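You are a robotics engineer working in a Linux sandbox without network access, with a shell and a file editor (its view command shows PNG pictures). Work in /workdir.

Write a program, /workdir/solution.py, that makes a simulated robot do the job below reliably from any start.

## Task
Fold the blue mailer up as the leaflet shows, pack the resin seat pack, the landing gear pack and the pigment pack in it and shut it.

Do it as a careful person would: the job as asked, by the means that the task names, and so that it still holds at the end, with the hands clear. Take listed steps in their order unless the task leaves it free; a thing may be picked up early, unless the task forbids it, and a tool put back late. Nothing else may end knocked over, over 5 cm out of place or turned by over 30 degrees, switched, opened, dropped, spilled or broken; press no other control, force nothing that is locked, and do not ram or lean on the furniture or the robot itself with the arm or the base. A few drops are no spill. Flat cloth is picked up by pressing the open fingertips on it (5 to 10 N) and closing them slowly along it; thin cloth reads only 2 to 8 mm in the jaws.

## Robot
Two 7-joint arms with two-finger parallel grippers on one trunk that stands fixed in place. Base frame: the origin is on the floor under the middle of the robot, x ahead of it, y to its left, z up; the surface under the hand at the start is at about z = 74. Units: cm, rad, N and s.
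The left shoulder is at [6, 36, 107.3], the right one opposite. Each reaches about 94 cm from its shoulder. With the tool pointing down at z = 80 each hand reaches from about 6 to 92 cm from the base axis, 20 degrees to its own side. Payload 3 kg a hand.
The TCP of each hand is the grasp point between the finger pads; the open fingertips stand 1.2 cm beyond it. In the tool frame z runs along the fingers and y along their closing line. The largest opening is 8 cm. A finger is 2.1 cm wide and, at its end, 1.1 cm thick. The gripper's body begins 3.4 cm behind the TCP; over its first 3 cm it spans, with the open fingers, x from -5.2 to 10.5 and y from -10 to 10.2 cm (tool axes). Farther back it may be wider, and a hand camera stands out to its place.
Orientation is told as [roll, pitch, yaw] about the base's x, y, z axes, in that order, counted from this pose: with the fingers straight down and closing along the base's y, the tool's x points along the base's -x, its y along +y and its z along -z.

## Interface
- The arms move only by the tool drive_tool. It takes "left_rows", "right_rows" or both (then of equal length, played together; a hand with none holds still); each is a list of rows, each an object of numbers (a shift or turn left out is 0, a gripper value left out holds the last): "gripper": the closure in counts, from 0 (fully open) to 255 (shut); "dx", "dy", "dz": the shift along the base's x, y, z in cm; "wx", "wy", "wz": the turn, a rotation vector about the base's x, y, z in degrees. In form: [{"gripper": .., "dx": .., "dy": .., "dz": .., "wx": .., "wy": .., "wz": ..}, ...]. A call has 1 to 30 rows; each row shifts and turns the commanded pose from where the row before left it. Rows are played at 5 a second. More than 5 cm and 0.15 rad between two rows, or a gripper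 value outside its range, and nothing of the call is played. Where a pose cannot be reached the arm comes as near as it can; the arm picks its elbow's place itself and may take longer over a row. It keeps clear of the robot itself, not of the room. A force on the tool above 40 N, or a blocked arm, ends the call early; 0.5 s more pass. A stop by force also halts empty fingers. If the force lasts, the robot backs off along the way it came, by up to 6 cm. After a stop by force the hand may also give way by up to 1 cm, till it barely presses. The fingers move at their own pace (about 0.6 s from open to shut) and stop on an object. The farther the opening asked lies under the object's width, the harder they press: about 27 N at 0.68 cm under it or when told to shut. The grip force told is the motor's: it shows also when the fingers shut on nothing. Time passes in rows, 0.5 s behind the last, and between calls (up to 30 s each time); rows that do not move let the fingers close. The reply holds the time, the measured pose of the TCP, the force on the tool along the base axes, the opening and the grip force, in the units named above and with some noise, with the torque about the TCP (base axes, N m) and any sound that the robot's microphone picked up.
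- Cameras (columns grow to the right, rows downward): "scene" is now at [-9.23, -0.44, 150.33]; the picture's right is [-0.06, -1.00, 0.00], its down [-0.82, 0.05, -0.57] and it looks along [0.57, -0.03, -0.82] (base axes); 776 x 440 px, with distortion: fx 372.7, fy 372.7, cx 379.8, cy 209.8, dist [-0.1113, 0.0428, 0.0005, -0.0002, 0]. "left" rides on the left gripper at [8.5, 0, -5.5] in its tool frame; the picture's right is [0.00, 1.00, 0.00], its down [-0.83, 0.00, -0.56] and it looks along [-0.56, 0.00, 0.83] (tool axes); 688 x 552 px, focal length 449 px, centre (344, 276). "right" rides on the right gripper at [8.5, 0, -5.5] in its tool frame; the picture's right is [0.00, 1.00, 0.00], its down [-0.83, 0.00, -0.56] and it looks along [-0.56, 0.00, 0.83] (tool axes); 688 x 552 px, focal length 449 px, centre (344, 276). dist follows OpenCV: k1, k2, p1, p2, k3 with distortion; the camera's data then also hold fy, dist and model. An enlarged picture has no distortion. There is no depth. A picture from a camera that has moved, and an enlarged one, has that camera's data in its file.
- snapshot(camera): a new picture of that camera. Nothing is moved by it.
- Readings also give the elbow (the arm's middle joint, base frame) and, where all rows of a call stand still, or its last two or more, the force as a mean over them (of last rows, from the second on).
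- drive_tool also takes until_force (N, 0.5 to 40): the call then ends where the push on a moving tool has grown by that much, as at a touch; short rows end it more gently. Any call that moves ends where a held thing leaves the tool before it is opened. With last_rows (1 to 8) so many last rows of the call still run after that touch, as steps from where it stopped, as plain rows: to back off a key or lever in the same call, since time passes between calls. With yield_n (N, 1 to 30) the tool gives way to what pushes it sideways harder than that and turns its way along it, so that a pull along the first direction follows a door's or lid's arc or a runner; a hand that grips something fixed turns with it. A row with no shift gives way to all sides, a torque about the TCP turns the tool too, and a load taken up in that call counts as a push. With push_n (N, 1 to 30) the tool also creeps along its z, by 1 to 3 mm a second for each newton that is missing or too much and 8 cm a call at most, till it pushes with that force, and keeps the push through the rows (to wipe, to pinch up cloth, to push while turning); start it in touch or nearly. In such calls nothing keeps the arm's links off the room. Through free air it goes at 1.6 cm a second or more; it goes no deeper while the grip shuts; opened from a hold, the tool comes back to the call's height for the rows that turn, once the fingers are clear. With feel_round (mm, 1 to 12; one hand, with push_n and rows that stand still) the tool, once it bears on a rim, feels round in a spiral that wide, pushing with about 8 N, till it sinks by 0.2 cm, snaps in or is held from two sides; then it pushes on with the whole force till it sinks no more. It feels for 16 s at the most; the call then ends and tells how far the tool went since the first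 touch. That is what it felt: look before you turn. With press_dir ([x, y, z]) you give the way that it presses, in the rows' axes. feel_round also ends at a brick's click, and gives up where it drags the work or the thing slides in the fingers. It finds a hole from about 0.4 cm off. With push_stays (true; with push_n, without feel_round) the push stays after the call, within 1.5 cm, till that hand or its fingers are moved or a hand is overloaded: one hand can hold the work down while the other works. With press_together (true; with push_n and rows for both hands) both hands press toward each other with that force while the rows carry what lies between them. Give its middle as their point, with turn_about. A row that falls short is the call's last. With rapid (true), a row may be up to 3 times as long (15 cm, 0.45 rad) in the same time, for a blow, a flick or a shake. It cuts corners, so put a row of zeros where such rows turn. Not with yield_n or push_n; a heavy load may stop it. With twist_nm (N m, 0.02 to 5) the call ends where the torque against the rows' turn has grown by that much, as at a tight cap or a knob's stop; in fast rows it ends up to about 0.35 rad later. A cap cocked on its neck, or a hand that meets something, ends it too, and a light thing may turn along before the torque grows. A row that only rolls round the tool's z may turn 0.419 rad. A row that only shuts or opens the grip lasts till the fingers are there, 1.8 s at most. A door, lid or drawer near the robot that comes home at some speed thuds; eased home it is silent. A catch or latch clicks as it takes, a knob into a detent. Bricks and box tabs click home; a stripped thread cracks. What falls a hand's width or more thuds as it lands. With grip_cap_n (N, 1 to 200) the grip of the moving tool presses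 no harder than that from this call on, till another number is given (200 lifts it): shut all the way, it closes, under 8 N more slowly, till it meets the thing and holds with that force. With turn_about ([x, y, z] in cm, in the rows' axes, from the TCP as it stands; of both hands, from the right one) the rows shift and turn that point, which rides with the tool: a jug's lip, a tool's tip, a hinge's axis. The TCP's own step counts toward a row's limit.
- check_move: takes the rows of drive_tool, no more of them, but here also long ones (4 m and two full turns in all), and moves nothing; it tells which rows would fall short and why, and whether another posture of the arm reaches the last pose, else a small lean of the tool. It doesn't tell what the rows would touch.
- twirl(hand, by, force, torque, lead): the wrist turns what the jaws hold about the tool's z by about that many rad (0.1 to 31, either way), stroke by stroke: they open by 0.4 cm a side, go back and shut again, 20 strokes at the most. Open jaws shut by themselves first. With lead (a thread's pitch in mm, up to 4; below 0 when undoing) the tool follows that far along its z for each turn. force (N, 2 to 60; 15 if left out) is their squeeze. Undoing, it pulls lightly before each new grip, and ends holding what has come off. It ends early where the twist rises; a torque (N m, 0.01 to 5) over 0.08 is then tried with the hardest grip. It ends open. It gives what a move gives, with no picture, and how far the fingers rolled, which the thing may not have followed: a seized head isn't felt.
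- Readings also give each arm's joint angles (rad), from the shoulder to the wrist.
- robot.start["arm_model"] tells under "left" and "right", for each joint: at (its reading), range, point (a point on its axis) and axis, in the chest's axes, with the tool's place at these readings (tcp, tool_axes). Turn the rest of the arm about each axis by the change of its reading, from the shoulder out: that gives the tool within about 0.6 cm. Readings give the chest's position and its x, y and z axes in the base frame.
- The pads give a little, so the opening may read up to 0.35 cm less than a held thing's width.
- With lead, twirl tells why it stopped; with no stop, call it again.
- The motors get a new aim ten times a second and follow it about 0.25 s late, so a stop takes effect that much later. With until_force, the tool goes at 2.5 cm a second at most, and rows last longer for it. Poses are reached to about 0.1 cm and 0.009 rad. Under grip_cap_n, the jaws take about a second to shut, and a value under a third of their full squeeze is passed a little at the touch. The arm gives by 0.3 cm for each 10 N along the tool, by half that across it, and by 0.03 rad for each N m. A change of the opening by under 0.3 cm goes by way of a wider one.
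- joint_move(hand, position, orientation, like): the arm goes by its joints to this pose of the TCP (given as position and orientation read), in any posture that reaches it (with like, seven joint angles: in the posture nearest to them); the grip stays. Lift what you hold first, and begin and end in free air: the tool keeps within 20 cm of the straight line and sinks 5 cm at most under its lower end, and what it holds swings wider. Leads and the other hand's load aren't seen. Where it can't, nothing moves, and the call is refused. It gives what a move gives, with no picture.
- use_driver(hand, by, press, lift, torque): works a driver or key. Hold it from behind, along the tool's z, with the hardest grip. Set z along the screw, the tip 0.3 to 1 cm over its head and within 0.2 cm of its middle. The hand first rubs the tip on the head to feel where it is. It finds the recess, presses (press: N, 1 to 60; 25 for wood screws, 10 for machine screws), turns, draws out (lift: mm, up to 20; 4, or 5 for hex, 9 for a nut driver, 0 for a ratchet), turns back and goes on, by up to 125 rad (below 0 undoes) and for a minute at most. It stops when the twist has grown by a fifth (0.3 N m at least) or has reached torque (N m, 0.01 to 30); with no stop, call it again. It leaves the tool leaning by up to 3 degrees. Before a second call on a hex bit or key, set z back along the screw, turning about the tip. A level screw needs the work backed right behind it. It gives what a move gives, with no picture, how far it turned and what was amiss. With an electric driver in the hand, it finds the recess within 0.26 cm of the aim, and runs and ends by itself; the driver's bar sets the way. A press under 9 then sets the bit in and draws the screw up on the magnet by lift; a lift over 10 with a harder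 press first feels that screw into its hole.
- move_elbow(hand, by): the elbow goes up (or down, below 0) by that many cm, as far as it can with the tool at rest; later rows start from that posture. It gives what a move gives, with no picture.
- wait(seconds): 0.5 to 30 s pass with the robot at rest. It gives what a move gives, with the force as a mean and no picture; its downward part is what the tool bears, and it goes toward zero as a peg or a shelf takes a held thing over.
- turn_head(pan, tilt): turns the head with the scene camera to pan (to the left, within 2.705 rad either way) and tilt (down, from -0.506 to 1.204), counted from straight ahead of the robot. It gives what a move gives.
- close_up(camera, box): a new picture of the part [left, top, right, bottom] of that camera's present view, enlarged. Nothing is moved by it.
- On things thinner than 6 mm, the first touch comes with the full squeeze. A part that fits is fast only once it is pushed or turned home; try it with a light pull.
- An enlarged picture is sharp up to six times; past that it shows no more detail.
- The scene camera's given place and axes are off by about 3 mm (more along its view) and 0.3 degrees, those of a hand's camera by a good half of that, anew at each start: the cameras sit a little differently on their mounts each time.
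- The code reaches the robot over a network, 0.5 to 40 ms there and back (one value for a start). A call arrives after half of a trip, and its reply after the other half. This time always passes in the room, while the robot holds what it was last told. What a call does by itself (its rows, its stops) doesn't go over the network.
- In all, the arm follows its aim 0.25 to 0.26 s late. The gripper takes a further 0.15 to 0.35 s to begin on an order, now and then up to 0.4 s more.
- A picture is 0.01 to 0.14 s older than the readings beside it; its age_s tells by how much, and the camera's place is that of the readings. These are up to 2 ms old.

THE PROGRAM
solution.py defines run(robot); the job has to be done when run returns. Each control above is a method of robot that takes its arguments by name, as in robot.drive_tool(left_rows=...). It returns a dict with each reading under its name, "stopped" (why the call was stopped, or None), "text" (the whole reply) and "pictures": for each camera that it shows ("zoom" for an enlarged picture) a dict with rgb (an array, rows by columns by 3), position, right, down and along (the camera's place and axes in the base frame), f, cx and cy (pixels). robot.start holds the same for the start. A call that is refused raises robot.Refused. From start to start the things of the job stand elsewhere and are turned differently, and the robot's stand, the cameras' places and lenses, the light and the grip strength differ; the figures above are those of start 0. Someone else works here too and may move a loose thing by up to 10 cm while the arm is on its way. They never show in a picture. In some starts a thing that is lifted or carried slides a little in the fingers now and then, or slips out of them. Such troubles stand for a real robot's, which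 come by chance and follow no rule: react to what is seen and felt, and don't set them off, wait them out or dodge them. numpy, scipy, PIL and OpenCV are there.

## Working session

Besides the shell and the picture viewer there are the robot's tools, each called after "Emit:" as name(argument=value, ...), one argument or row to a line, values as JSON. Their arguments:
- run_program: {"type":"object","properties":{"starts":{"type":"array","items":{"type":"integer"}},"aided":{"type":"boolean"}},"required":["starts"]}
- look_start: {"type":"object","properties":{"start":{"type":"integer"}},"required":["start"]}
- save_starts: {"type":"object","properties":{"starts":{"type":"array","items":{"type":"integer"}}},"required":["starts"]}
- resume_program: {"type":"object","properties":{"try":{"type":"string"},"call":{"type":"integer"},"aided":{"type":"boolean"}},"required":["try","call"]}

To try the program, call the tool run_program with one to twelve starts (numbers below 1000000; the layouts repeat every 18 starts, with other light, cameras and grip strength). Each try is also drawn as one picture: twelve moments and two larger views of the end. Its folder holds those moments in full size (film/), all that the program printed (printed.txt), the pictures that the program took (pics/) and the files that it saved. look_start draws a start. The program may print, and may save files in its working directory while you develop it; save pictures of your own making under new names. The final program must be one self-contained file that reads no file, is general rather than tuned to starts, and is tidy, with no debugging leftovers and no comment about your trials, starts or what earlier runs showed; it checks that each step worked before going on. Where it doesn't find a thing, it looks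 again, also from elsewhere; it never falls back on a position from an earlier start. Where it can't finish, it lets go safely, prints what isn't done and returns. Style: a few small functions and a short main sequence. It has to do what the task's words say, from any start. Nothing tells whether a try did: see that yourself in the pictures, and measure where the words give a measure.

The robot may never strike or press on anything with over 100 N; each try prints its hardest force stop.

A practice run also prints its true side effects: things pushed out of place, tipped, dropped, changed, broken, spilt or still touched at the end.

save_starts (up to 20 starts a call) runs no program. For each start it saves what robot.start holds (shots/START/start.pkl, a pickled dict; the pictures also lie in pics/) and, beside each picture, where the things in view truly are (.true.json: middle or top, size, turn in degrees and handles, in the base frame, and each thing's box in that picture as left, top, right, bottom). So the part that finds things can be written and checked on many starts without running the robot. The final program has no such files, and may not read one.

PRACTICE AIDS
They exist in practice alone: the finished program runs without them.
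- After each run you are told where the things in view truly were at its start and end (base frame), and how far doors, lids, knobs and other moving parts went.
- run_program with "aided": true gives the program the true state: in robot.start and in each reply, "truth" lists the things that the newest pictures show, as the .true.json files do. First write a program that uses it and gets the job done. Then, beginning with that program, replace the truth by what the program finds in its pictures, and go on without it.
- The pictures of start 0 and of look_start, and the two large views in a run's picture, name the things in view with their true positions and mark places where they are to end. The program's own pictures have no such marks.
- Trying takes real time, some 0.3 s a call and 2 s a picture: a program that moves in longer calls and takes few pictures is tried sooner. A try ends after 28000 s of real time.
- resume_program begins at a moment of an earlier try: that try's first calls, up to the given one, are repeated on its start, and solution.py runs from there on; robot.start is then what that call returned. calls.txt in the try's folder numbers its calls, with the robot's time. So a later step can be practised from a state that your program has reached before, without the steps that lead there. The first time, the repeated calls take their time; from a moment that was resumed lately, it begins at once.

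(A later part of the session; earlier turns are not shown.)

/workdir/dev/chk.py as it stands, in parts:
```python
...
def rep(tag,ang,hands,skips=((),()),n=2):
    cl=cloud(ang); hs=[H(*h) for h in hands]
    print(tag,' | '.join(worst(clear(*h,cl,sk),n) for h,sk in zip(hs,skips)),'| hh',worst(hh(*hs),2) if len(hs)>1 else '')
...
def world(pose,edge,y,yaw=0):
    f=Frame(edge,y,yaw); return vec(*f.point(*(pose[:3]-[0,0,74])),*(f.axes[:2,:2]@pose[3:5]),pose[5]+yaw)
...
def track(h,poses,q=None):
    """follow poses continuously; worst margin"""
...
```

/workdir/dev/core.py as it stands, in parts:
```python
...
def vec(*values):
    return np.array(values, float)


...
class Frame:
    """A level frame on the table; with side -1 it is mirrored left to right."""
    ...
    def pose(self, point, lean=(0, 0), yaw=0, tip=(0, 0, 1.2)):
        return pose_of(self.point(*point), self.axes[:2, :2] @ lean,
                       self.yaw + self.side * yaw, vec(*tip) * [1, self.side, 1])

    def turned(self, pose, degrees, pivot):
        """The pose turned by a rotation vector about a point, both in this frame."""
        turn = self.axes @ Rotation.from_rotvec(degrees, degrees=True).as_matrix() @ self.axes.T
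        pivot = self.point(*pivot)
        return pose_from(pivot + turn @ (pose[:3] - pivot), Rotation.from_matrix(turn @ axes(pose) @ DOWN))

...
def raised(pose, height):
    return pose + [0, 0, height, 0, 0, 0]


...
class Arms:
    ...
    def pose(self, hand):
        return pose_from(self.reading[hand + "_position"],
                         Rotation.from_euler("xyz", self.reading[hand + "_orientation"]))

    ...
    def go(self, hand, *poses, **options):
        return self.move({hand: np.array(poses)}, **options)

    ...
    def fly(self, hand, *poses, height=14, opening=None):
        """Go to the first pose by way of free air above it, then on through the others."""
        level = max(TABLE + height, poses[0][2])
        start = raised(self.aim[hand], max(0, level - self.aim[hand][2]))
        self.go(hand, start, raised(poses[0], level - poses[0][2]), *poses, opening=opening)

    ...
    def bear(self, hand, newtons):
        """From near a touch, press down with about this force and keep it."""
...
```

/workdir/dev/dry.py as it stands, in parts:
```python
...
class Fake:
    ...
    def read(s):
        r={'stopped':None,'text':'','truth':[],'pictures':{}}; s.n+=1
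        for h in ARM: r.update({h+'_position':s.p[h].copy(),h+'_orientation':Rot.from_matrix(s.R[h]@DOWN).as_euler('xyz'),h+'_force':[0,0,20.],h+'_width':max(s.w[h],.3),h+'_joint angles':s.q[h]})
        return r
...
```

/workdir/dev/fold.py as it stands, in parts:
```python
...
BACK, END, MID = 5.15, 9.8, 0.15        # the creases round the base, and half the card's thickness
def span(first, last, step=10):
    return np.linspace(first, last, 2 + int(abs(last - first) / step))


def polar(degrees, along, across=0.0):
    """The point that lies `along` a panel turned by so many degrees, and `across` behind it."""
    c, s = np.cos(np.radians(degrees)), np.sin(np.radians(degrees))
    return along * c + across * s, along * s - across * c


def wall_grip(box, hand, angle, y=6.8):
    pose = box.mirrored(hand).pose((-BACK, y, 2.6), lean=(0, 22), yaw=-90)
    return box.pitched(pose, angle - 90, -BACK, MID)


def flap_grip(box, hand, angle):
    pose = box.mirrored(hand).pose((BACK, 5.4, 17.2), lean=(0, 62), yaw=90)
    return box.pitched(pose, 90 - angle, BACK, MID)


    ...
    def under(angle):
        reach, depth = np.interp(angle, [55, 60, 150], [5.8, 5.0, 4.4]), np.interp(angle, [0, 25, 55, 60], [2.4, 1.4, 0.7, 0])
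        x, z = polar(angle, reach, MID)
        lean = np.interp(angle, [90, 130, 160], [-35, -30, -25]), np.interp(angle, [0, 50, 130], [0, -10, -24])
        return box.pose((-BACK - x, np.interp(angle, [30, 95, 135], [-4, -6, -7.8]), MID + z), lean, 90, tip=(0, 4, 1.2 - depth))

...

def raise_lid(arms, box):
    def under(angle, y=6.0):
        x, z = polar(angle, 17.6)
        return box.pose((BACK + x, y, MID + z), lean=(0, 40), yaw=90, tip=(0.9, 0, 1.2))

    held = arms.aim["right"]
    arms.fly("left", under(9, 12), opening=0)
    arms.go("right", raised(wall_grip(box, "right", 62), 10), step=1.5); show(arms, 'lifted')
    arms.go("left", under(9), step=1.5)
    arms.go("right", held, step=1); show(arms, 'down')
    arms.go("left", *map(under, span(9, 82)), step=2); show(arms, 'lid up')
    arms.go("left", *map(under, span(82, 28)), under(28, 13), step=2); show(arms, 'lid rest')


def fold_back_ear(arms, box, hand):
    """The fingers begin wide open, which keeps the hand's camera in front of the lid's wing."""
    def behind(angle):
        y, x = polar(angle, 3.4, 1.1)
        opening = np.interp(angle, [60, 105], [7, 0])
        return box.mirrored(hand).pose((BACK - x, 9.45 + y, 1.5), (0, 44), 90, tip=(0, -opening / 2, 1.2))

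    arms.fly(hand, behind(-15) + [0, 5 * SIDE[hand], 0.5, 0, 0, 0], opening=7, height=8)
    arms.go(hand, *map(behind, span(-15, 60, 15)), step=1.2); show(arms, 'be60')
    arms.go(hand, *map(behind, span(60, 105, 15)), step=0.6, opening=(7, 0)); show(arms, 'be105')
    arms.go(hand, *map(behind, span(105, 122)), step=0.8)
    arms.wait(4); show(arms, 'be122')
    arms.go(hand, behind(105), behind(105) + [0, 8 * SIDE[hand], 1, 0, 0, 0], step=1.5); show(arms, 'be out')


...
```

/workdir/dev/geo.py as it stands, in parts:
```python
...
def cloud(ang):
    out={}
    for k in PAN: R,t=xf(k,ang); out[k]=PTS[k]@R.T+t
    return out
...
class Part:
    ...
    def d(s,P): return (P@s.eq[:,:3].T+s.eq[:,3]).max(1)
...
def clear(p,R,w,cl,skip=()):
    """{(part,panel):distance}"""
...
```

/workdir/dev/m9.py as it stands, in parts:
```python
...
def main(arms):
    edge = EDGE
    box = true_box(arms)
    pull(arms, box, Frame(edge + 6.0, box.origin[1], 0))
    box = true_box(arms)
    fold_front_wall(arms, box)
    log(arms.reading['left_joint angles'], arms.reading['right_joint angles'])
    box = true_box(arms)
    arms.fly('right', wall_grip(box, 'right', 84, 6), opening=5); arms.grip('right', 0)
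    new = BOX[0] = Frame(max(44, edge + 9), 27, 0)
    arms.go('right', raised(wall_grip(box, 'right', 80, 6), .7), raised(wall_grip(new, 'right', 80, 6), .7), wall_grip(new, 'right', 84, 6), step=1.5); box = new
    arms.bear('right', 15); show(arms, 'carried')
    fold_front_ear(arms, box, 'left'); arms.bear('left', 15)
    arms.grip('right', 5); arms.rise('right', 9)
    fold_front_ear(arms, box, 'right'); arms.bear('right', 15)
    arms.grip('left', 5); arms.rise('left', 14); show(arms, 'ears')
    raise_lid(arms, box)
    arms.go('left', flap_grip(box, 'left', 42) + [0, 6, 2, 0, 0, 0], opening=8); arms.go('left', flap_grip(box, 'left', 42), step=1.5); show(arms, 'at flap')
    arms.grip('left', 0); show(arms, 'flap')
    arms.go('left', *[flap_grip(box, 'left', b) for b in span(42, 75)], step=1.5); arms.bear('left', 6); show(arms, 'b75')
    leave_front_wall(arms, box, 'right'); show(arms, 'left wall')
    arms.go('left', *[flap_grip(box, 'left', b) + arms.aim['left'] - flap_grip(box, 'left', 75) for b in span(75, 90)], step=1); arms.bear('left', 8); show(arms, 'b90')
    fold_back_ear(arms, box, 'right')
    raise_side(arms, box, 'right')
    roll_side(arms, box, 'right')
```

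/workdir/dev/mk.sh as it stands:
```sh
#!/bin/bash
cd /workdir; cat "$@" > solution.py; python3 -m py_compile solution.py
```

View /workdir/pics/s.png

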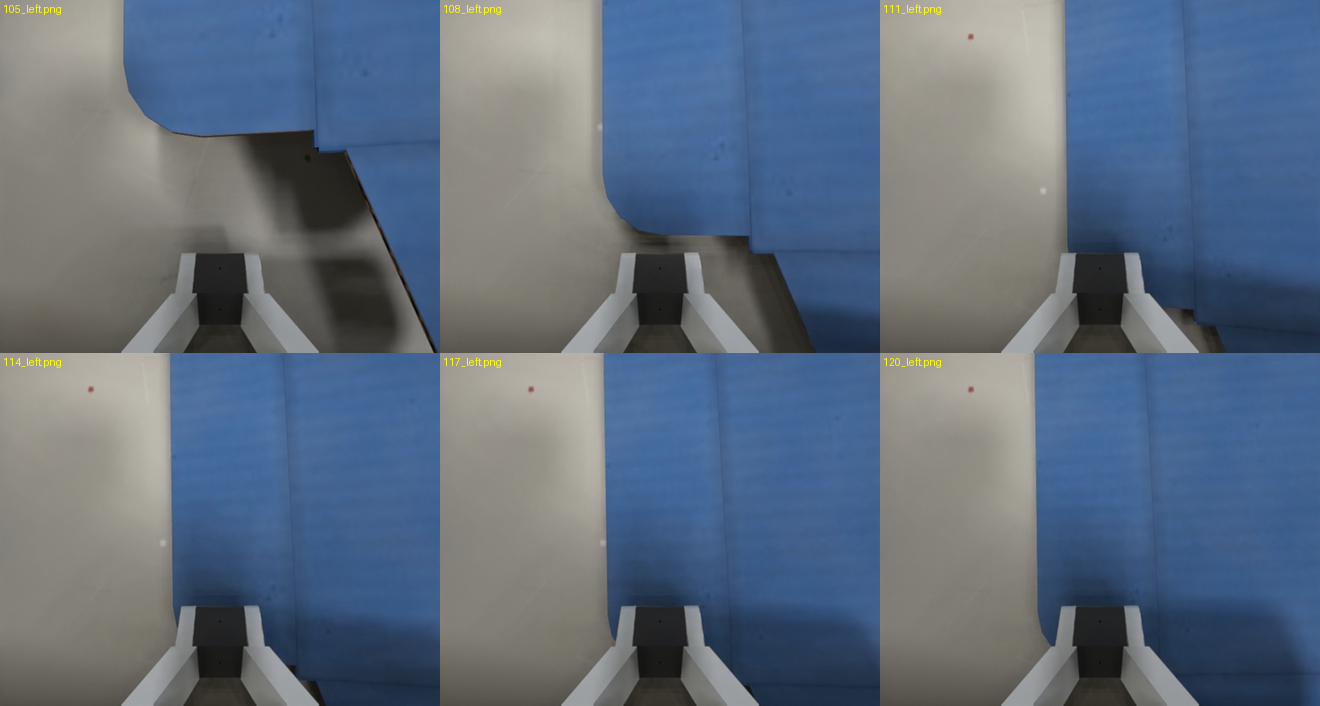

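```bash
cd /workdir; python3 - <<'E'
s=open('dev/fold.py').read()
s=s.replace('arms.go("right", raised(wall_grip(box, "right", 62), 10), step=1.5)','arms.go("right", box.turned(wall_grip(box, "right", 84), (12, 0, 0), (0, -22, 0)), step=1.5)')
s=s.replace('under(9, 12)','under(7, 12)').replace('under(9), step','under(7), step').replace('span(9, 82)','span(7, 82)')
open('dev/fold.py','w').write(s)
E
dev/mk.sh dev/core.py dev/dbg.py dev/fold.py dev/m9.py; python3 dev/dry.py | grep -v front_wall | tail -30
```

```text
main:397/fold_front_ear:299 lj 0.1 j4;
calls 87 time 154
```

Emit:
run_program(
  starts=[13],
  aided=true,
)

```text
start 13: the program ran to its end; ended at 193 s after 119 calls; force stops 0; side effects: none; picture: runs/051_start13/film.png
truly, at the start (base frame, cm): blue mailer middle [53.3, 16.5, 74.1], turned -83.0 degrees; resin seat pack middle [51.8, -32.4, 75.2], turned 169.0 degrees; blue mailer inside top [53.7, 16.5, 74.3], turned -83.0 degrees; landing gear pack middle [52.7, -25.3, 75.2], turned 172.0 degrees; pigment pack middle [53.7, -18.2, 75.2], turned 175.0 degrees; spares tray middle [52.7, -25.3, 74.4], turned 172.0 degrees; blue mailer left outer wall middle [51.7, 29.1, 74.1], turned to -0.0 degrees (shut 90.0, open 0.0); blue mailer front wall middle [45.4, 15.4, 74.1], turned to 0.0 degrees (shut 90.0, open 0.0); blue mailer left front ear middle [44.0, 27.1, 74.1], turned to -0.0 degrees (shut 90.0, open 0.0); blue mailer left wall top middle [51.3, 32.3, 74.1], turned to -0.0 degrees (shut 90.0, open 0.0); blue mailer left back ear middle [59.7, 29.1, 74.1], turned to 0.0 degrees (shut 90.0, open 0.0); blue mailer back wall middle [61.3, 17.5, 74.1], turned to -0.0 degrees (shut 90.0, open 0.0); blue mailer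 left inner wall middle [50.9, 35.5, 74.1], turned to -0.0 degrees (shut 90.0, open 0.0); blue mailer right inner wall middle [55.8, -2.5, 74.1], turned to -0.0 degrees (shut 90.0, open 0.0); blue mailer right front ear middle [47.0, 3.8, 74.1], turned to -0.0 degrees (shut 90.0, open 0.0); blue mailer right outer wall middle [55.0, 3.8, 74.1], turned to -0.0 degrees (shut 90.0, open 0.0)
truly, at the end (base frame, cm): blue mailer middle [50.5, 28.6, 74.2], turned -104.0 degrees; resin seat pack middle [51.8, -32.4, 75.2], turned 169.0 degrees; blue mailer inside top [50.9, 28.5, 74.3], turned -104.0 degrees; landing gear pack middle [52.7, -25.3, 75.2], turned 172.0 degrees; pigment pack middle [53.7, -18.2, 75.2], turned 175.0 degrees; blue mailer right front ear middle [45.2, 20.7, 77.1], turned to 103.5 degrees (shut 90.0, open 0.0); blue mailer front wall middle [45.2, 29.9, 77.0], turned to 83.8 degrees (shut 90.0, open 0.0); blue mailer left front ear middle [49.4, 38.1, 77.1], turned to 103.2 degrees (shut 90.0, open 0.0); blue mailer back wall middle [57.8, 26.9, 75.8], turned to 33.6 degrees (shut 90.0, open 0.0); blue mailer left back ear middle [60.5, 38.3, 75.7], turned to 0.3 degrees (shut 90.0, open 0.0); blue mailer left lid wing middle [66.8, 35.8, 80.1], turned to 0.3 degrees (shut 90.0, open 0.0); blue mailer lid middle [64.2, 25.3, 80.1], turned to -0.3 degrees (shut 90.0, open 0.0); blue mailer right outer wall middle [47.5, 16.2, 74.2], turned to 0.2 degrees (shut 90.0, open 0.0); blue mailer left outer wall middle [53.5, 41.0, 74.2], turned to 0.0 degrees (shut 90.0, open 0.0); blue mailer right wall top middle [46.7, 13.1, 74.2], turned to 0.4 degrees (shut 90.0, open 0.0); blue mailer left wall top middle [54.2, 44.2, 74.2], turned to -0.0 degrees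 (shut 90.0, open 0.0)
truly, parts that move: blue mailer left outer wall turns from 90 (shut) to 0 (open) degrees: -0 at the start, -0 to 0.4 on the way, 0 at the end; blue mailer front wall turns from 90 (shut) to 0 (open) degrees: 0 at the start, 0 to 145.2 on the way, 83.8 at the end; blue mailer left front ear turns from 90 (shut) to 0 (open) degrees: -0 at the start, -24.6 to 172 on the way, 103.2 at the end; blue mailer left wall top turns from 90 (shut) to 0 (open) degrees: -0 at the start, -0 to -0 on the way, -0 at the end; blue mailer left back ear turns from 90 (shut) to 0 (open) degrees: 0 at the start, 0 to 0.4 on the way, 0.3 at the end; blue mailer back wall turns from 90 (shut) to 0 (open) degrees: -0 at the start, -0.1 to 74.9 on the way, 33.6 at the end; blue mailer left inner wall turns from 90 (shut) to 0 (open) degrees: -0 at the start, -0 to -0 on the way, 0 at the end; blue mailer right inner wall turns from 90 (shut) to 0 (open) degrees: -0 at the start, -0 to 0.3 on the way, 0.3 at the end
```

```bash
cd /workdir; d=$(ls -d runs/*|tail -1); echo $d; cat $d/log.txt | tail -n +14
```

```text
runs/051_start13
65 ear150 | F=85 Lfe=172 Rfe=142 | [48.0, 27.1, 74.2] -91.0 0 FL [ 0. -1. 11.] FR [-0. -0. -2.] w 0.69 4.99
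69 ear pinched | F=85 Lfe=172 Rfe=172 | [48.1, 27.2, 74.2] -90.0 0 FL [ 2. -1.  7.] FR [-1.  1. -0.] w 0.70 0.60
76 ears | F=85 Lfe=104 Rfe=172 | [48.0, 27.5, 74.2] -89.0 0 FL [ 0. -0. -0.] FR [ 0. -2. 13.] w 5.03 0.59 L j4 0.18
79 lifted | F=79 Rfe=172 Ro=2 | [47.8, 26.8, 78.3] -88.0 12 FL [-0. -0. -0.] FR [ 0. -1. -0.] w 0.02 0.59
82 down | B=2 F=91 Rfe=172 lid=3 | [48.4, 26.7, 74.5] -93.0 4 FL [4. 6. 0.] FR [-7. -8. 13.] w 0.02 0.73
84 lid up | B=73 F=93 Rfe=172 Ro=3 lid=8 | [48.4, 27.0, 75.3] -92.0 9 FL [ 2.  5. -1.] FR [-4. -9. 14.] w 0.02 0.69
86 lid rest | B=31 F=85 Rfe=172 | [48.1, 27.3, 74.2] -89.0 0 FL [ 0. -0. -1.] FR [-1. -3. 10.] w 0.02 0.64
89 at flap | B=31 F=87 Rfe=172 | [49.0, 26.4, 74.2] -97.0 0 FL [4. 5. 1.] FR [-2. -4. 10.] w 7.98 0.85
91 flap | B=43 F=87 Rfe=172 | [49.0, 26.4, 74.1] -97.0 0 FL [4. 6. 3.] FR [-2. -6.  8.] w 0.00 0.86
99 b75 | B=75 F=88 Rfe=172 Ro=2 lid=8 | [49.3, 26.1, 74.4] -99.0 2 FL [4. 9. 5.] FR [-1. -7. 10.] w 0.00 0.94
102 aside | B=34 F=83 Lfe=103 Rfe=104 | [48.7, 28.3, 74.2] -106.0 0 FL [1. 0. 0.] FR [-0.  0.  1.] w 0.00 5.05
104 upright | B=34 F=84 Lfe=103 Rfe=104 | [50.5, 28.6, 74.2] -104.0 0 FL [ 0.  0. -0.] FR [-0. -0.  0.] w 0.00 5.05
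107 left wall | B=34 F=84 Lfe=103 Rfe=104 | [50.5, 28.6, 74.2] -104.0 0 FL [-0.  0.  0.] FR [-1. -0. -0.] w 0.00 5.05
119 FAILED the left hand found nothing to bear on
119 ["left joints allow a turn about the tool's z of: [4.014, -1.571]"] [0.588, 0.539, -0.916, 2.25, 1.333, 1.618, 0.426] [0.787, 0.606, 0.237, 1.857, 0.161, 0.363, -0.757] [53.37 33.54 88.89  0.21 61.99 89.95] [ 42.94  23.97  88.06  -1.74 -22.02  90.42] [-0.4  0.3 -0.8] [ 0.1  0.8 -0.2]
```

```bash
cd /workdir; cat dev/geo.py; cat dev/chk.py; cat dev/dry.py
```

```text
import numpy as np, cv2
from scipy.spatial import ConvexHull
from lib import A,RX,RY,RZ,rot,unit,DOWN,frame
def mir(p): return [(x,-y) for x,y in p]
def sym(p): return p+mir(p)[::-1]
EAR=[(5.4,9.45),(5.4,13.7),(5.8,14.1),(9.1,14.1),(10.6,11.6),(10.72,9.45)]
WING=[(11.2,8.7),(11.25,9.2),(11.65,10.2),(12.2,11.0),(13.1,11.9),(14.2,12.8),(15.3,13.55),(18.4,13.55),(20.1,8.7)]
PAN={'base':(None,None,None,sym([(-5.15,9.8),(5.15,9.8)])),
 'front':('base',A(-5.15,0,.15),A(0,1,0),sym([(-10.95,9.5),(-5.15,9.5)])),
 'back':('base',A(5.15,0,.15),A(0,-1,0),sym([(5.15,9.5),(10.95,9.5)])),
 'lid':('back',A(10.95,0,.15),A(0,-1,0),sym([(10.95,8.75),(20.85,8.75)])),
 'flap':('lid',A(20.85,0,.15),A(0,-1,0),sym([(20.85,8.3),(24,8.3),(25.3,7.7),(26,6.2)]))}
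for s,n in ((1,'L'),(-1,'R')):
    m=lambda p:[(x,s*y) for x,y in p]; ax=A(s,0,0)
    PAN['fear'+n]=('front',A(0,s*9.45,.15),ax,m([(-x,y) for x,y in EAR]))
    PAN['bear'+n]=('back',A(0,s*9.45,.15),ax,m(EAR))
    PAN['wing'+n]=('lid',A(0,s*8.7,.15),ax,m(WING))
    PAN['outer'+n]=('base',A(0,s*9.8,.15),ax,m([(-5.3,9.8),(5.3,9.8),(5.3,15.65),(-5.3,15.65)]))
    PAN['top'+n]=('outer'+n,A(0,s*15.65,.15),ax,m([(-4.85,15.65),(4.85,15.65),(4.85,16.35),(-4.85,16.35)]))
    PAN['inner'+n]=('top'+n,A(0,s*16.35,.15),ax,m([(-4.85,16.35),(4.85,16.35),(4.55,21.8),(.9,21.8),(.8,22.1),(-.8,22.1),(-.9,21.8),(-4.55,21.8)]))
def sample(poly,h=.45):
    p=np.array(poly,np.float32); out=[]
    for a,b in zip(p,np.roll(p,-1,0)):
        n=int(np.linalg.norm(b-a)/.3)+1; out+=[a+(b-a)*k/n for k in range(n)]
    for x in np.arange(p[:,0].min(),p[:,0].max(),h*1.5):
        for y in np.arange(p[:,1].min(),p[:,1].max(),h*1.5):
            if cv2.pointPolygonTest(p,(float(x),float(y)),False)>0: out.append((x,y))
    o=np.array(out,float); return np.c_[o,np.full(len(o),.15)]
PTS={k:sample(v[3]) for k,v in PAN.items()}
def xf(name,ang):
    par,piv,ax,_=PAN[name]
    if par is None: return np.eye(3),np.zeros(3)
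    R,t=xf(par,ang); r=rot(ax,ang.get(name,0)); return R@r,R@(piv-r@piv)+t
def on(name,ang,x,y,z=0.0):
    R,t=xf(name,ang); return R@A(x,y,z)+t
def cloud(ang):
    out={}
    for k in PAN: R,t=xf(k,ang); out[k]=PTS[k]@R.T+t
    return out
def box(x,y,z): return np.array([(a,b,c) for a in x for b in y for c in z],float)
def ring(r,z,c=(0,0)): return np.array([(c[0]+r*np.cos(a),c[1]+r*np.sin(a),z) for a in np.arange(12)*np.pi/6])
_cam=box((-1.4,1.4),(-1.4,1.4),(-1.4,1.4))@RY(-34).T+A(9.0,0,-6.4)
FIX={'body':np.vstack([box((-1.9,1.9),(-9.6,9.7),(-3.4,)),box((-2.1,2.1),(-10.1,10.3),(-4.4,)),box((-2.1,2.1),(-9.5,9.5),(-11,)),ring(3.2,-9.3),ring(3.2,-10.5)]),
 'block':box((-5.2,-2.7),(-2.2,2.2),(-8.1,-4.4)),'cam':_cam,
 'stalk':np.vstack([box((2.8,),(-.5,.5),(-9.8,-8.8)),box((8.3,),(-.5,.5),(-7.9,-6.9))]),
 'link7':np.vstack([ring(4.5,-10.6),ring(4.5,-17),ring(2.3,-10.6,(4.6,4.6)),ring(2.3,-13.5,(4.6,4.6))]),
 'link6':np.vstack([ring(4.8,-16),ring(4.8,-29)])}
class Part:
    def __init__(s,v):
        h=ConvexHull(v); s.v=v[h.vertices]; s.eq=np.unique(h.equations.round(5),axis=0); s.tri=v[h.simplices]
        e={tuple(sorted((a,b))) for t in h.simplices for a,b in zip(t,np.roll(t,1))}
        s.pts=np.vstack([np.linspace(v[a],v[b],int(np.linalg.norm(v[a]-v[b])/1.0)+2) for a,b in e])
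        s.pts=np.unique((s.pts/.25).round()*.25,axis=0) if len(s.pts)>200 else s.pts
    def d(s,P): return (P@s.eq[:,:3].T+s.eq[:,3]).max(1)
FIXP={k:Part(v) for k,v in FIX.items()}
_F={}
def parts(w):
    w=round(w,1)
    if w not in _F:
        f=np.vstack([box((-.87,.87),(0,1.1),(1.2,)),box((-1.05,1.05),(0,2.55),(-3.4,-2.2))])+A(0,w/2,0)
        _F[w]=dict(FIXP,fp=Part(f),fm=Part(f*A(1,-1,1)))
    return _F[w]
def clear(p,R,w,cl,skip=()):
    """{(part,panel):distance}"""
    out={}
    for k,P in cl.items():
        Q=(P-p)@R
        for n,part in parts(w).items():
            if (n,k) in skip or (n in('fp','fm') and ('f',k) in skip): continue
            out[n,k]=part.d(Q).min()-.15
    for n,part in parts(w).items():
        if n in('fp','fm') and ('f','table') in skip or ('all','table') in skip: continue
        out[n,'table']=(part.v@R[2]+p[2]).min()
    return out
def hh(h1,h2):
    out={}
    for a,b in ((h1,h2),(h2,h1)):
        for n,pa in parts(a[2]).items():
            Q=(pa.pts@a[1].T+a[0]-b[0])@b[1]
            for m,pb in parts(b[2]).items():
                k=(n,m) if a is h1 else (m,n); out[k]=min(out.get(k,99),pb.d(Q).min())
    return out
def worst(d,n=3): return ' '.join('%s/%s %.1f'%(k[0],k[1],v) for k,v in sorted(d.items(),key=lambda x:x[1])[:n])
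def draw(ang,hands,az=200,el=30,size=420,scale=9,c=A(0,0,6)):
    f=-A(np.cos(np.radians(az))*np.cos(np.radians(el)),np.sin(np.radians(az))*np.cos(np.radians(el)),np.sin(np.radians(el)))
    r=unit(np.cross(f,[0,0,1])); d=np.cross(f,r); V=np.array([r,d,f])
    im=np.full((size,size,3),225,np.uint8); zb=np.full((size,size),1e9); yy,xx=np.mgrid[:size,:size]
    def face(P,col,edge=False):
        Q=(P-c)@V.T; uv=Q[:,:2]*scale+size/2
        n=np.cross(Q[1]-Q[0],Q[-1]-Q[0]); 
        if np.linalg.norm(n)<1e-9: return
        n=unit(n)
        if abs(n[2])<.01: return
        m=np.zeros((size,size),np.uint8); cv2.fillPoly(m,[uv.round().astype(np.int32)],1)
        if edge: cv2.polylines(m,[uv.round().astype(np.int32)],True,2)
        ii=np.nonzero(m); z=Q[0,2]-(n[0]*((ii[1]-size/2)/scale-Q[0,0])+n[1]*((ii[0]-size/2)/scale-Q[0,1]))/n[2]
        z=np.clip(z,Q[:,2].min(),Q[:,2].max()); k=z<zb[ii]; jj=(ii[0][k],ii[1][k]); zb[jj]=z[k]
        im[jj]=np.where((m[jj]==2)[:,None],0,np.array(col)*(.55+.45*abs(n@unit([.3,.5,.8]))))
    for k in PAN:
        R,t=xf(k,ang); face(np.c_[PAN[k][3],np.full(len(PAN[k][3]),.15)]@R.T+t,(80,140,240),True)
    for i,(p,R,w) in enumerate(hands):
        for n,pa in parts(w).items():
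            for t in pa.tri: face(t@R.T+p,(90,90,90) if n in('cam','block','stalk','fp','fm') else [(255,220,200),(200,255,210)][i])
    return im
def hand(az,tilt,spin):
    """tool axes: body leans by tilt toward azimuth az; spin: where the camera lies, about the vertical before leaning"""
    return rot([-np.sin(np.radians(az)),np.cos(np.radians(az)),0],tilt)@RZ(spin+180)@DOWN
from geo import *
import core
from core import Frame, axes, vec
B=Frame(0,0,0)
def H(pose,w): return (pose[:3]-[0,0,74],axes(pose),w)
def rep(tag,ang,hands,skips=((),()),n=2):
    cl=cloud(ang); hs=[H(*h) for h in hands]
    print(tag,' | '.join(worst(clear(*h,cl,sk),n) for h,sk in zip(hs,skips)),'| hh',worst(hh(*hs),2) if len(hs)>1 else '')
def pic(items,views=((200,30),(270,0)),size=300,scale=7):
    from PIL import Image
    Image.fromarray(np.vstack([np.hstack([draw(a,[H(*h) for h in hs],az,el,size,scale) for a,hs in items]) for az,el in views])).save('/workdir/pics/s.png')
from kin import Arm
ARM={h:Arm(h) for h in ('left','right')}
def solve(h,pose,q=None):
    a=ARM[h]; q=a.at if q is None else q
    p0,R0,_,_=a.fk(q)
    from scipy.spatial.transform import Rotation as Rot
    return a.ik(pose[:3],axes(pose),q,60,0.02)
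def balls(h,q):
    a=ARM[h]; p,R,P,Z=a.fk(q)
    W=P[5]+Z[5]*np.linalg.lstsq(np.c_[Z[5],-Z[4]],P[4]-P[5],rcond=None)[0][0]
    f=Z[4]*np.sign(Z[4]@(W-P[3])); s=Z[5]*SG*(1 if h=="left" else -1)
    out=[]
    def cap(a,b,r1,r2):
        n=int(np.linalg.norm(b-a)/2)+2; out.extend(np.c_[np.linspace(a,b,n),np.linspace(r1,r2,n)])
    cap(W-s*.5,W+s*8,5.8,6.3); cap(W+s*8.5-f*2,W+s*6-f*15,5.4,3.8); cap(W+s*6-f*15,W-f*24,3.2,6); cap(W-f*24,W-f*38,6,6.5)
    cap(p-R[:,2]*16,p-R[:,2]*25,4.8,4.8); cap(p-R[:,2]*21,W,4.8,4.8)
    return np.array(out)
def armgap(hl,hr,ql=None,qr=None):
    (pl,wl),(pr,wr)=hl,hr
    ql,el=solve('left',pl,ql); qr,er=solve('right',pr,qr)
    bl,br=balls('left',ql),balls('right',qr)
    d={'arm-arm':(np.linalg.norm(bl[:,None,:3]-br[None,:,:3],axis=2)-bl[:,3,None]-br[None,:,3]).min()}
    for n,b,(po,w) in (('Larm-Rhand',bl,hr),('Rarm-Lhand',br,hl)):
        P=np.vstack([pa.pts for k,pa in parts(w).items() if k!='link6'])@axes(po).T+po[:3]
        d[n]=(np.linalg.norm(b[:,None,:3]-P[None],axis=2)-b[:,3,None]).min()
    k=min(d,key=d.get); return d[k],k,ql,qr,max(el,er)
_p,_R,_P,_Z=ARM['left'].fk(ARM['left'].at); SG=-np.sign(_Z[5][1])
def world(pose,edge,y,yaw=0):
    f=Frame(edge,y,yaw); return vec(*f.point(*(pose[:3]-[0,0,74])),*(f.axes[:2,:2]@pose[3:5]),pose[5]+yaw)
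def gaps(hl,hr,places=((36,18),(46,16),(56,16),(56,26))):
    out=[]
    for pl in places:
        g=armgap((world(hl[0],*pl),hl[1]),(world(hr[0],*pl),hr[1])); out.append('%5.1f%s%s'%(g[0],g[1][0],'!' if g[4]>.3 else ' '))
    return ' '.join(out)
def armpic(cases,place=(46,16),views=((180,35),(270,0)),size=330,scale=4.2):
    from PIL import Image
    rows=[]
    for az,el in views:
        row=[]
        for ang,hl,hr in cases:
            g=armgap((world(hl[0],*place),hl[1]),(world(hr[0],*place),hr[1])); c=A(-5,0,20)
            im=draw(ang,[H(*hl),H(*hr)],az,el,size,scale,c)
            f=-A(np.cos(np.radians(az))*np.cos(np.radians(el)),np.sin(np.radians(az))*np.cos(np.radians(el)),np.sin(np.radians(el))); r=unit(np.cross(f,[0,0,1])); d=np.cross(f,r)
            for h,q,col in (('left',g[2],(220,60,0)),('right',g[3],(0,140,0))):
                for b in balls(h,q):
                    v=b[:3]-A(*place,74)-c; cv2.circle(im,(int(v@r*scale+size/2),int(v@d*scale+size/2)),int(b[3]*scale),col,1)
            cv2.putText(im,'%.1f %s'%g[:2],(4,12),0,.4,(0,0,0)); row.append(im)
        rows.append(np.hstack(row))
    Image.fromarray(np.vstack(rows)).save('/workdir/pics/s.png')
def track(h,poses,q=None):
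    """follow poses continuously; worst margin"""
    a=ARM[h]; q=a.at if q is None else q; cur=core.pose_of(a.tcp,tip=(0,0,0)); out=[]
    for p in poses:
        for s in np.linspace(0,1,9)[1:]:
            x=cur+(p-cur)*s; q,e=a.ik(x[:3],axes(x),q,12,0.02)
        cur=p; m=a.margin(q); out.append('%s%.2f(j%d,q6 %.1f)'%('!%.0f '%e if e>.3 else '',m.min(),m.argmin()+1,q[5]))
    return ' '.join(out)
"""dry run of solution.py: hand-hand, arm-arm, table and joint clearances per source line. dry.py [edge] [y]"""
import sys,os,pickle,traceback; sys.path.insert(0,'/workdir/dev'); os.chdir('/tmp')
from chk import *
from scipy.spatial.transform import Rotation as Rot
G={}; exec(compile(open('/workdir/solution.py').read(),'solution.py','exec'),G)
S=pickle.load(open('/workdir/shots/13/start.pkl','rb'))
class Fake:
    class Refused(Exception): pass
    start=S
    def __init__(s):
        s.p={h:np.array(S[h+'_position'],float) for h in ARM}; s.R={h:DOWN.copy() for h in ARM}; s.w={h:8. for h in ARM}; s.q={h:np.array(S[h+'_joint angles']) for h in ARM}; s.t=0; s.n=0
    def read(s):
        r={'stopped':None,'text':'','truth':[],'pictures':{}}; s.n+=1
        for h in ARM: r.update({h+'_position':s.p[h].copy(),h+'_orientation':Rot.from_matrix(s.R[h]@DOWN).as_euler('xyz'),h+'_force':[0,0,20.],h+'_width':max(s.w[h],.3),h+'_joint angles':s.q[h]})
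        return r
    def drive_tool(s,left_rows=None,right_rows=None,**k):
        rows={'left':left_rows,'right':right_rows}; n=len(left_rows or right_rows); bad={}; s.t+=n*.2+.5
        def note(k,v,lim,txt):
            if v<lim and v<bad.get(k,(99,))[0]: bad[k]=(v,txt)
        for i in range(n):
            for h,rs in rows.items():
                if not rs: continue
                r=rs[i]; d=A(*[r.get(c,0) for c in('dx','dy','dz')]); w=A(*[r.get(c,0) for c in('wx','wy','wz')])
                assert np.linalg.norm(d)<=5 and np.linalg.norm(w)<=8.59,(d,w)
                s.p[h]=s.p[h]+d; s.R[h]=Rot.from_rotvec(w,degrees=True).as_matrix()@s.R[h]
                if 'gripper' in r: s.w[h]=8*(1-r['gripper']/255)
                s.q[h],e=ARM[h].ik(s.p[h],s.R[h],s.q[h],10,0.03); m=ARM[h].margin(s.q[h])
                note(h[0]+'j',m.min()-(e>.3)*e,.12,'j%d'%(m.argmin()+1))
                if h=='right': note('elbow',ARM[h].fk(s.q[h])[2][3][1]+48,3,'')
                z={n_:(pa.v@s.R[h][2]+s.p[h][2]-74).min() for n_,pa in parts(s.w[h]).items() if n_ not in('fp','fm') and (pa.v@s.R[h][0]+s.p[h][0]).max()>EDGE}
                if z: note(h[0]+'table',min(z.values()),.7,min(z,key=z.get))
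            if i%2 and i<n-1: continue
            hs=[(s.p[h],s.R[h],s.w[h]) for h in ARM]
            if np.linalg.norm(hs[0][0]-hs[1][0])<34:
                d=hh(*hs); k=min(d,key=d.get); note('hh',d[k],1.5,'/'.join(k))
                b={h:balls(h,s.q[h]) for h in ARM}; bl,br=b['left'],b['right']
                note('arm',(np.linalg.norm(bl[:,None,:3]-br[None,:,:3],axis=2)-bl[:,3,None]-br[None,:,3]).min(),3,'aa')
                for h,o in(('left','right'),('right','left')):
                    P=np.vstack([pa.pts for k,pa in parts(s.w[o]).items() if k!='link6'])@s.R[o].T+s.p[o]
                    note('arm',(np.linalg.norm(b[h][:,None,:3]-P[None],axis=2)-b[h][:,3,None]).min(),3,h[0]+'arm')
        if bad:
            f=[x for x in traceback.extract_stack() if x.filename=='solution.py' and x.name not in('move','go','call','_counted','run','guarded','grip','fly','rise')]
            print('/'.join('%s:%d'%(x.name,x.lineno) for x in f[-2:]),' '.join('%s %.1f %s;'%(k,*v) for k,v in bad.items()))
        return s.read()
    def joint_move(s,hand,position,orientation,like=None):
        s.p[hand]=np.array(position); s.R[hand]=Rot.from_euler('xyz',orientation).as_matrix()@DOWN; s.q[hand],_=ARM[hand].ik(s.p[hand],s.R[hand],like,40,.03); return s.read()
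    def __getattr__(s,n): return lambda **k: s.read()
EDGE=float(sys.argv[1]) if len(sys.argv)>1 else 39.3; Y=float(sys.argv[2]) if len(sys.argv)>2 else 16
G['EDGE']=EDGE; G['DRY']=True; G['BOX']=[G['Frame'](EDGE+6,Y,0)]
G['Arms'].bear=lambda s,h,n: s.go(h,G['raised'](s.aim[h],-.3))
G['true_box']=lambda arms: G['BOX'][0]
G['show']=lambda *a,**k: None
f=Fake(); G['main'](G['Arms'](f)); print('calls',f.n,'time',round(f.t))
```

```bash
cd /workdir/dev; cat > q.py <<'E'
from chk import *
from core import *
show=log=said=lambda *a,**k:None
exec(open('/workdir/dev/fold.py').read())
B=Frame(0,0,0)
NT=(('all','table'),)
E
cat > /tmp/a.py <<'E'
import sys; sys.path.insert(0,'/workdir/dev')
from q import *
def under(angle,out=0,az=45,lean=40,al=18.0,y=6.0):
    x,z=polar(angle,al); d=vec(np.cos(np.radians(az)),np.sin(np.radians(az)))
    return B.pose((BACK+x+out*d[0],y+out*d[1],MID+z),lean=lean*d,yaw=az,tip=(.9,0,1.2))
for az in (90,60,45,30):
    print('az',az)
    for out in (6,3,0): rep(' out%d'%out,{},[(B.turned(under(7,out,az),(-12,0,0),(0,-22,0)),0)],[NT+(('f','flap'),)])
    for b in (7,30,60,100):
        rep(' b%d'%b,{'back':b+(9 if b<40 else 4)},[(under(b,0,az),0)],[(('f','flap'),)])
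    print(track('left',[world(under(b,0,az),48,27) for b in (7,30,60,100)]),'|',track('left',[world(under(b,0,az),59,27) for b in (7,30,60,100)]))
E
python3 /tmp/a.py
```

```text
az 90
 out6 body/wingL 1.6 fp/wingL 2.5 | hh 
 out3 body/wingL -1.0 fp/wingL 1.3 | hh 
 out0 body/wingL -2.5 body/lid -0.0 | hh 
 b7 body/wingL -0.1 fp/lid 0.1 | hh 
 b30 body/flap 0.5 fp/lid 1.0 | hh 
 b60 fp/lid 0.7 body/flap 1.4 | hh 
 b100 fp/lid 0.9 fm/lid 0.9 | hh 
0.88(j2,q6 1.0) 1.07(j2,q6 1.0) 0.97(j4,q6 1.0) 0.56(j4,q6 1.0) | 0.50(j2,q6 1.2) 0.75(j2,q6 1.2) 1.08(j2,q6 1.1) 0.92(j4,q6 1.0)
az 60
 out6 body/wingL 4.5 cam/wingL 4.8 | hh 
 out3 body/wingL 1.8 body/flap 2.6 | hh 
 out0 body/wingL -0.9 body/flap 0.1 | hh 
 b7 body/flap 0.4 body/wingL 0.8 | hh 
 b30 body/flap 0.7 fp/lid 1.7 | hh 
 b60 fp/lid 1.4 body/flap 1.6 | hh 
 b100 fp/lid 0.9 fm/lid 1.2 | hh 
0.69(j2,q6 1.4) 0.90(j2,q6 1.4) 1.20(j2,q6 1.4) 0.79(j4,q6 1.3) | !8 0.00(j4,q6 1.8) !2 0.37(j2,q6 1.7) 0.75(j2,q6 1.5) 1.16(j2,q6 1.3)
az 45
 out6 body/flap 5.0 cam/wingL 5.0 | hh 
 out3 body/flap 2.3 body/wingL 3.6 | hh 
 out0 body/flap -0.1 body/wingL 0.9 | hh 
 b7 body/flap 0.4 fp/table 1.2 | hh 
 b30 body/flap 0.8 fp/lid 1.8 | hh 
 b60 fp/lid 1.5 fm/lid 1.8 | hh 
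 b100 fp/lid 1.2 fm/lid 1.4 | hh 
0.57(j2,q6 1.5) 0.80(j2,q6 1.5) 1.12(j2,q6 1.5) 0.89(j4,q6 1.4) | !17 0.34(j2,q6 1.8) !10 0.51(j2,q6 1.7) 0.62(j2,q6 1.7) 1.11(j2,q6 1.4)
az 30
 out6 body/flap 4.8 cam/wingL 5.2 | hh 
 out3 body/flap 2.1 cam/wingL 4.9 | hh 
 out0 body/flap -0.2 body/lid 2.6 | hh 
 b7 body/flap 0.5 fp/table 1.2 | hh 
 b30 body/flap 1.0 fp/lid 2.1 | hh 
 b60 fp/lid 1.8 fm/lid 1.8 | hh 
 b100 fp/lid 1.5 fm/lid 1.6 | hh 
0.40(j2,q6 1.8) 0.71(j2,q6 1.7) 1.06(j2,q6 1.6) 0.97(j4,q6 1.4) | !23 0.00(j2,q6 2.2) !46 0.00(j2,q6 2.9) !1 0.43(j4,q6 2.0) 1.08(j2,q6 1.6)
```

```bash
cd /workdir/dev; cat > /tmp/a.py <<'E'
import sys; sys.path.insert(0,'/workdir/dev')
from q import *
def under(angle,out=0,az=45,lean=40,al=18.3,y=6.0):
    x,z=polar(angle,al); d=vec(np.cos(np.radians(az)),np.sin(np.radians(az)))
    return B.pose((BACK+x+out*d[0],y+out*d[1],MID+z),lean=lean*d,yaw=az,tip=(.9,0,1.2))
def touchB(p):
    for b in np.arange(125,-1,-1.):
        d=clear(*H(p,0),{'flap':cloud({'back':b})['flap']})
        if min(d['fp','flap'],d['fm','flap'])<0: return b
    return 0
for az,roll in ((75,6),(65,7),(55,8)):
    print('az',az)
    for out in (6,3,1.5): rep(' out%d'%out,{},[(B.turned(under(5,out,az),(-roll,0,0),(0,-22,0)),0)],[NT])
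    for b in (5,30,60,100):
        t=touchB(under(b,0,az)); rep(' b%d->%d'%(b,t),{'back':t},[(under(b,0,az),0)],[(('f','flap'),)],3)
    for x in (45,54,57): print(x,track('left',[world(p,x,27) for p in [under(5,6,az)]+[under(b,0,az) for b in (5,30,100)]]))
E
python3 /tmp/a.py; cd /workdir; ls; ls dev
```

```text
az 75
 out6 body/wingL 3.0 fp/wingL 3.5 | hh 
 out3 body/wingL 1.0 fp/flap 1.5 | hh 
 out1 body/wingL 0.1 fp/flap 0.3 | hh 
 b5->14 body/wingL -0.1 fp/table 0.6 fm/table 0.6 | hh 
 b30->39 body/flap 0.7 body/wingL 1.7 fp/lid 2.1 | hh 
 b60->68 body/flap 1.5 fp/lid 2.3 fm/lid 2.6 | hh 
 b100->104 fp/lid 1.1 fm/lid 1.1 fp/wingL 2.3 | hh 
45 0.78(j2,q6 1.2) 0.85(j2,q6 1.1) 1.06(j2,q6 1.2) 0.57(j4,q6 1.1)
54 0.36(j2,q6 1.5) 0.55(j2,q6 1.3) 0.80(j2,q6 1.3) 0.88(j4,q6 1.2)
57 !3 0.18(j2,q6 1.6) 0.25(j2,q6 1.4) 0.58(j2,q6 1.3) 0.95(j4,q6 1.0)
az 65
 out6 body/wingL 3.3 fp/wingL 4.2 | hh 
 out3 body/wingL 1.4 fp/flap 1.8 | hh 
 out1 body/wingL 0.4 fm/flap 0.6 | hh 
 b5->14 body/wingL 0.3 body/flap 0.6 fp/table 0.6 | hh 
 b30->38 body/flap 1.0 fp/lid 1.9 body/wingL 2.3 | hh 
 b60->66 body/flap 1.8 fp/lid 1.9 fm/lid 2.1 | hh 
 b100->103 fp/lid 1.1 fm/lid 1.1 fp/wingL 2.2 | hh 
45 0.68(j2,q6 1.4) 0.80(j2,q6 1.2) 1.01(j2,q6 1.3) 0.65(j4,q6 1.2)
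54 !20 0.00(j2,q6 2.0) 0.34(j2,q6 1.4) 0.63(j2,q6 1.4) 0.94(j4,q6 1.2)
57 !29 0.15(j2,q6 2.1) !3 0.27(j2,q6 1.5) 0.46(j2,q6 1.5) 1.05(j4,q6 1.2)
az 55
 out6 body/wingL 4.0 fp/flap 4.4 | hh 
 out3 body/wingL 1.9 fp/flap 2.0 | hh 
 out1 fp/flap 0.8 fm/flap 0.8 | hh 
 b5->13 fp/table 0.6 fm/table 0.6 body/flap 0.8 | hh 
 b30->36 body/flap 1.3 fp/lid 1.6 fm/lid 2.0 | hh 
 b60->65 fp/lid 1.8 body/flap 1.9 fm/lid 2.0 | hh 
 b100->103 fp/lid 1.1 fm/lid 1.2 fp/wingL 2.0 | hh 
45 0.57(j2,q6 1.5) 0.74(j2,q6 1.4) 0.96(j2,q6 1.4) 0.72(j4,q6 1.3)
54 !13 0.28(j2,q6 1.8) !2 0.31(j2,q6 1.6) 0.53(j2,q6 1.6) 1.02(j4,q6 1.3)
57 !67 0.00(j4,q6 0.2) !47 0.00(j2,q6 2.4) !5 0.00(j4,q6 1.9) !42 0.00(j2,q6 3.0)
__pycache__
dev
pics
runs
sheet.py
shots
solution.py
start0
c1.py
c2.py
c3.py
c4.py
c5.py
c6.py
chk.py
core.py
dbg.py
dry.py
e1.py
e2.py
e3.py
e4.py
e5.py
e6.py
e7.py
fold.py
geo.py
kin.py
lib.py
m1.py
m2.py
m3.py
m4.py
m5.py
m6.py
m7.py
m8.py
m9.py
mk.sh
q.py
s.py
t.py
top.py
view.py
```

```bash
cd /workdir/dev; cat > /tmp/a.py <<'E'
import sys; sys.path.insert(0,'/workdir/dev')
from q import *
def under(angle,out=0,az=45,lean=40,al=12.3):
    x,z=polar(angle,al); d=vec(np.cos(np.radians(az)),np.sin(np.radians(az))); y=np.interp(angle,[10,50],[11.3,10])
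    return B.pose((BACK+x+out*d[0],y+out*d[1],MID+z),lean=lean*d,yaw=az,tip=(.9,0,1.2))
def touchB(p):
    for b in np.arange(125,-1,-1.):
        d=clear(*H(p,0),{'flap':cloud({'back':b})['wingL']})
        if min(d['fp','flap'],d['fm','flap'])<0: return b
    return 0
for az,roll in ((80,6),(70,6)):
    print('az',az)
    for out in (6,3,1.5,0): rep(' out%d'%out,{},[(B.turned(under(8,out,az),(-roll,0,0),(0,-22,0)),0)],[NT])
    for b in (8,30,50,75,100):
        t=touchB(under(b,0,az)); rep(' b%d->%d'%(b,t),{'back':t},[(under(b,0,az),0)],[(('f','wingL'),)],3)
    for x in (45,57,59): print(x,track('left',[world(p,x,27) for p in [under(8,5,az)]+[under(b,0,az) for b in (8,30,100)]]))
for x in (45,57,59): print(x,track('left',[world(p,x,27) for p in [flap_grip(B,'left',50)+[0,6,2,0,0,0],flap_grip(B,'left',50),flap_grip(B,'left',90)]]))
E
python3 /tmp/a.py
```

```text
az 80
 out6 fp/wingL 4.1 fm/wingL 4.1 | hh 
 out3 fp/wingL 1.7 fm/wingL 1.7 | hh 
 out1 fm/wingL 0.5 fp/wingL 0.5 | hh 
 out0 fm/wingL -0.7 fp/wingL -0.5 | hh 
 b8->23 body/wingL 0.4 fp/table 0.7 fm/table 0.7 | hh 
 b30->48 body/wingL -0.0 cam/flap 1.3 stalk/flap 2.7 | hh 
 b50->65 cam/flap 0.3 body/wingL 0.5 fp/lid 1.8 | hh 
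 b75->85 cam/flap 0.9 fp/lid 1.1 body/wingL 1.4 | hh 
 b100->106 fp/lid 1.0 fm/lid 1.0 cam/flap 1.9 | hh 
45 0.93(j2,q6 1.1) 0.99(j2,q6 1.1) 1.09(j4,q6 1.1) 0.61(j4,q6 1.0)
57 0.60(j2,q6 1.3) 0.68(j2,q6 1.2) 0.83(j2,q6 1.2) 1.02(j4,q6 1.1)
59 0.50(j2,q6 1.4) 0.61(j2,q6 1.3) 0.76(j2,q6 1.3) 1.09(j4,q6 1.2)
az 70
 out6 fp/wingL 4.1 fm/wingL 4.1 | hh 
 out3 fp/wingL 1.7 fm/wingL 1.7 | hh 
 out1 fp/wingL 0.5 fm/wingL 0.5 | hh 
 out0 fm/wingL -0.6 fp/wingL -0.5 | hh 
 b8->21 body/wingL 0.7 fp/table 0.7 fm/table 0.7 | hh 
 b30->45 body/wingL 0.5 cam/flap 2.1 fp/lid 2.7 | hh 
 b50->63 cam/flap 0.8 body/wingL 0.9 fp/lid 1.7 | hh 
 b75->83 cam/flap 0.9 fp/lid 1.3 fm/lid 1.3 | hh 
 b100->105 fp/lid 1.1 fm/lid 1.1 cam/flap 1.8 | hh 
45 0.87(j2,q6 1.2) 0.94(j2,q6 1.2) 1.08(j2,q6 1.2) 0.68(j4,q6 1.1)
57 0.43(j2,q6 1.5) 0.60(j2,q6 1.4) 0.75(j2,q6 1.4) 1.11(j4,q6 1.2)
59 !1 0.30(j2,q6 1.6) 0.48(j2,q6 1.4) 0.66(j2,q6 1.3) 1.15(j2,q6 1.1)
45 0.79(j7,q6 1.8) 0.79(j7,q6 1.7) 0.65(j4,q6 1.3)
57 0.48(j7,q6 2.0) 0.51(j7,q6 1.8) 1.05(j4,q6 1.4)
59 0.29(j7,q6 2.0) 0.43(j7,q6 1.9) 1.12(j4,q6 1.4)
```

```bash
cd /workdir; python3 - <<'E'
s=open('dev/fold.py').read()
a=s.index('def raise_lid'); b=s.index('def fold_back_ear')
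s=s[:a]+'''def raise_lid(arms, box):
    def under(angle, out=0):
        x, z = polar(angle, 12.3)
        heading = np.interp(angle, [10, 45], [72, 45])
        way = vec(*polar(heading, 1))
        return box.pose((*([BACK + x, np.interp(angle, [10, 50], [11.2, 10])] + out * way), MID + z),
                        40 * way, heading, tip=(0.9, 0, 1.2))

    held = arms.aim["right"]
    arms.fly("left", under(8, 5), opening=0)
    arms.go("right", box.turned(wall_grip(box, "right", 84), (7, 0, 0), (0, -22, 0)), step=1.5); show(arms, 'lifted')
    arms.go("left", under(8), step=1.5)
    arms.go("right", held, step=1); show(arms, 'down')
    arms.go("left", *map(under, span(8, 100)), step=2); show(arms, 'lid up')
    arms.go("left", *map(under, span(100, 40)), under(40, 7), step=2); show(arms, 'lid rest')


'''+s[b:]
open('dev/fold.py','w').write(s)
s=open('dev/m9.py').read()
s=s.replace("arms.go('left', flap_grip(box, 'left', 42) + [0, 6, 2, 0, 0, 0], opening=8); arms.go('left', flap_grip(box, 'left', 42), step=1.5)","arms.go('left', flap_grip(box, 'left', 52) + [0, 12, 0, 0, 0, 0], opening=8); arms.go('left', flap_grip(box, 'left', 52), step=2)").replace('span(42, 75)','span(52, 75)')
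open('dev/m9.py','w').write(s)
E
dev/mk.sh dev/core.py dev/dbg.py dev/fold.py dev/m9.py; python3 dev/dry.py | grep -v front_wall | tail -30
```

```text
main:400/fold_front_ear:299 lj 0.1 j4;
calls 87 time 152
```

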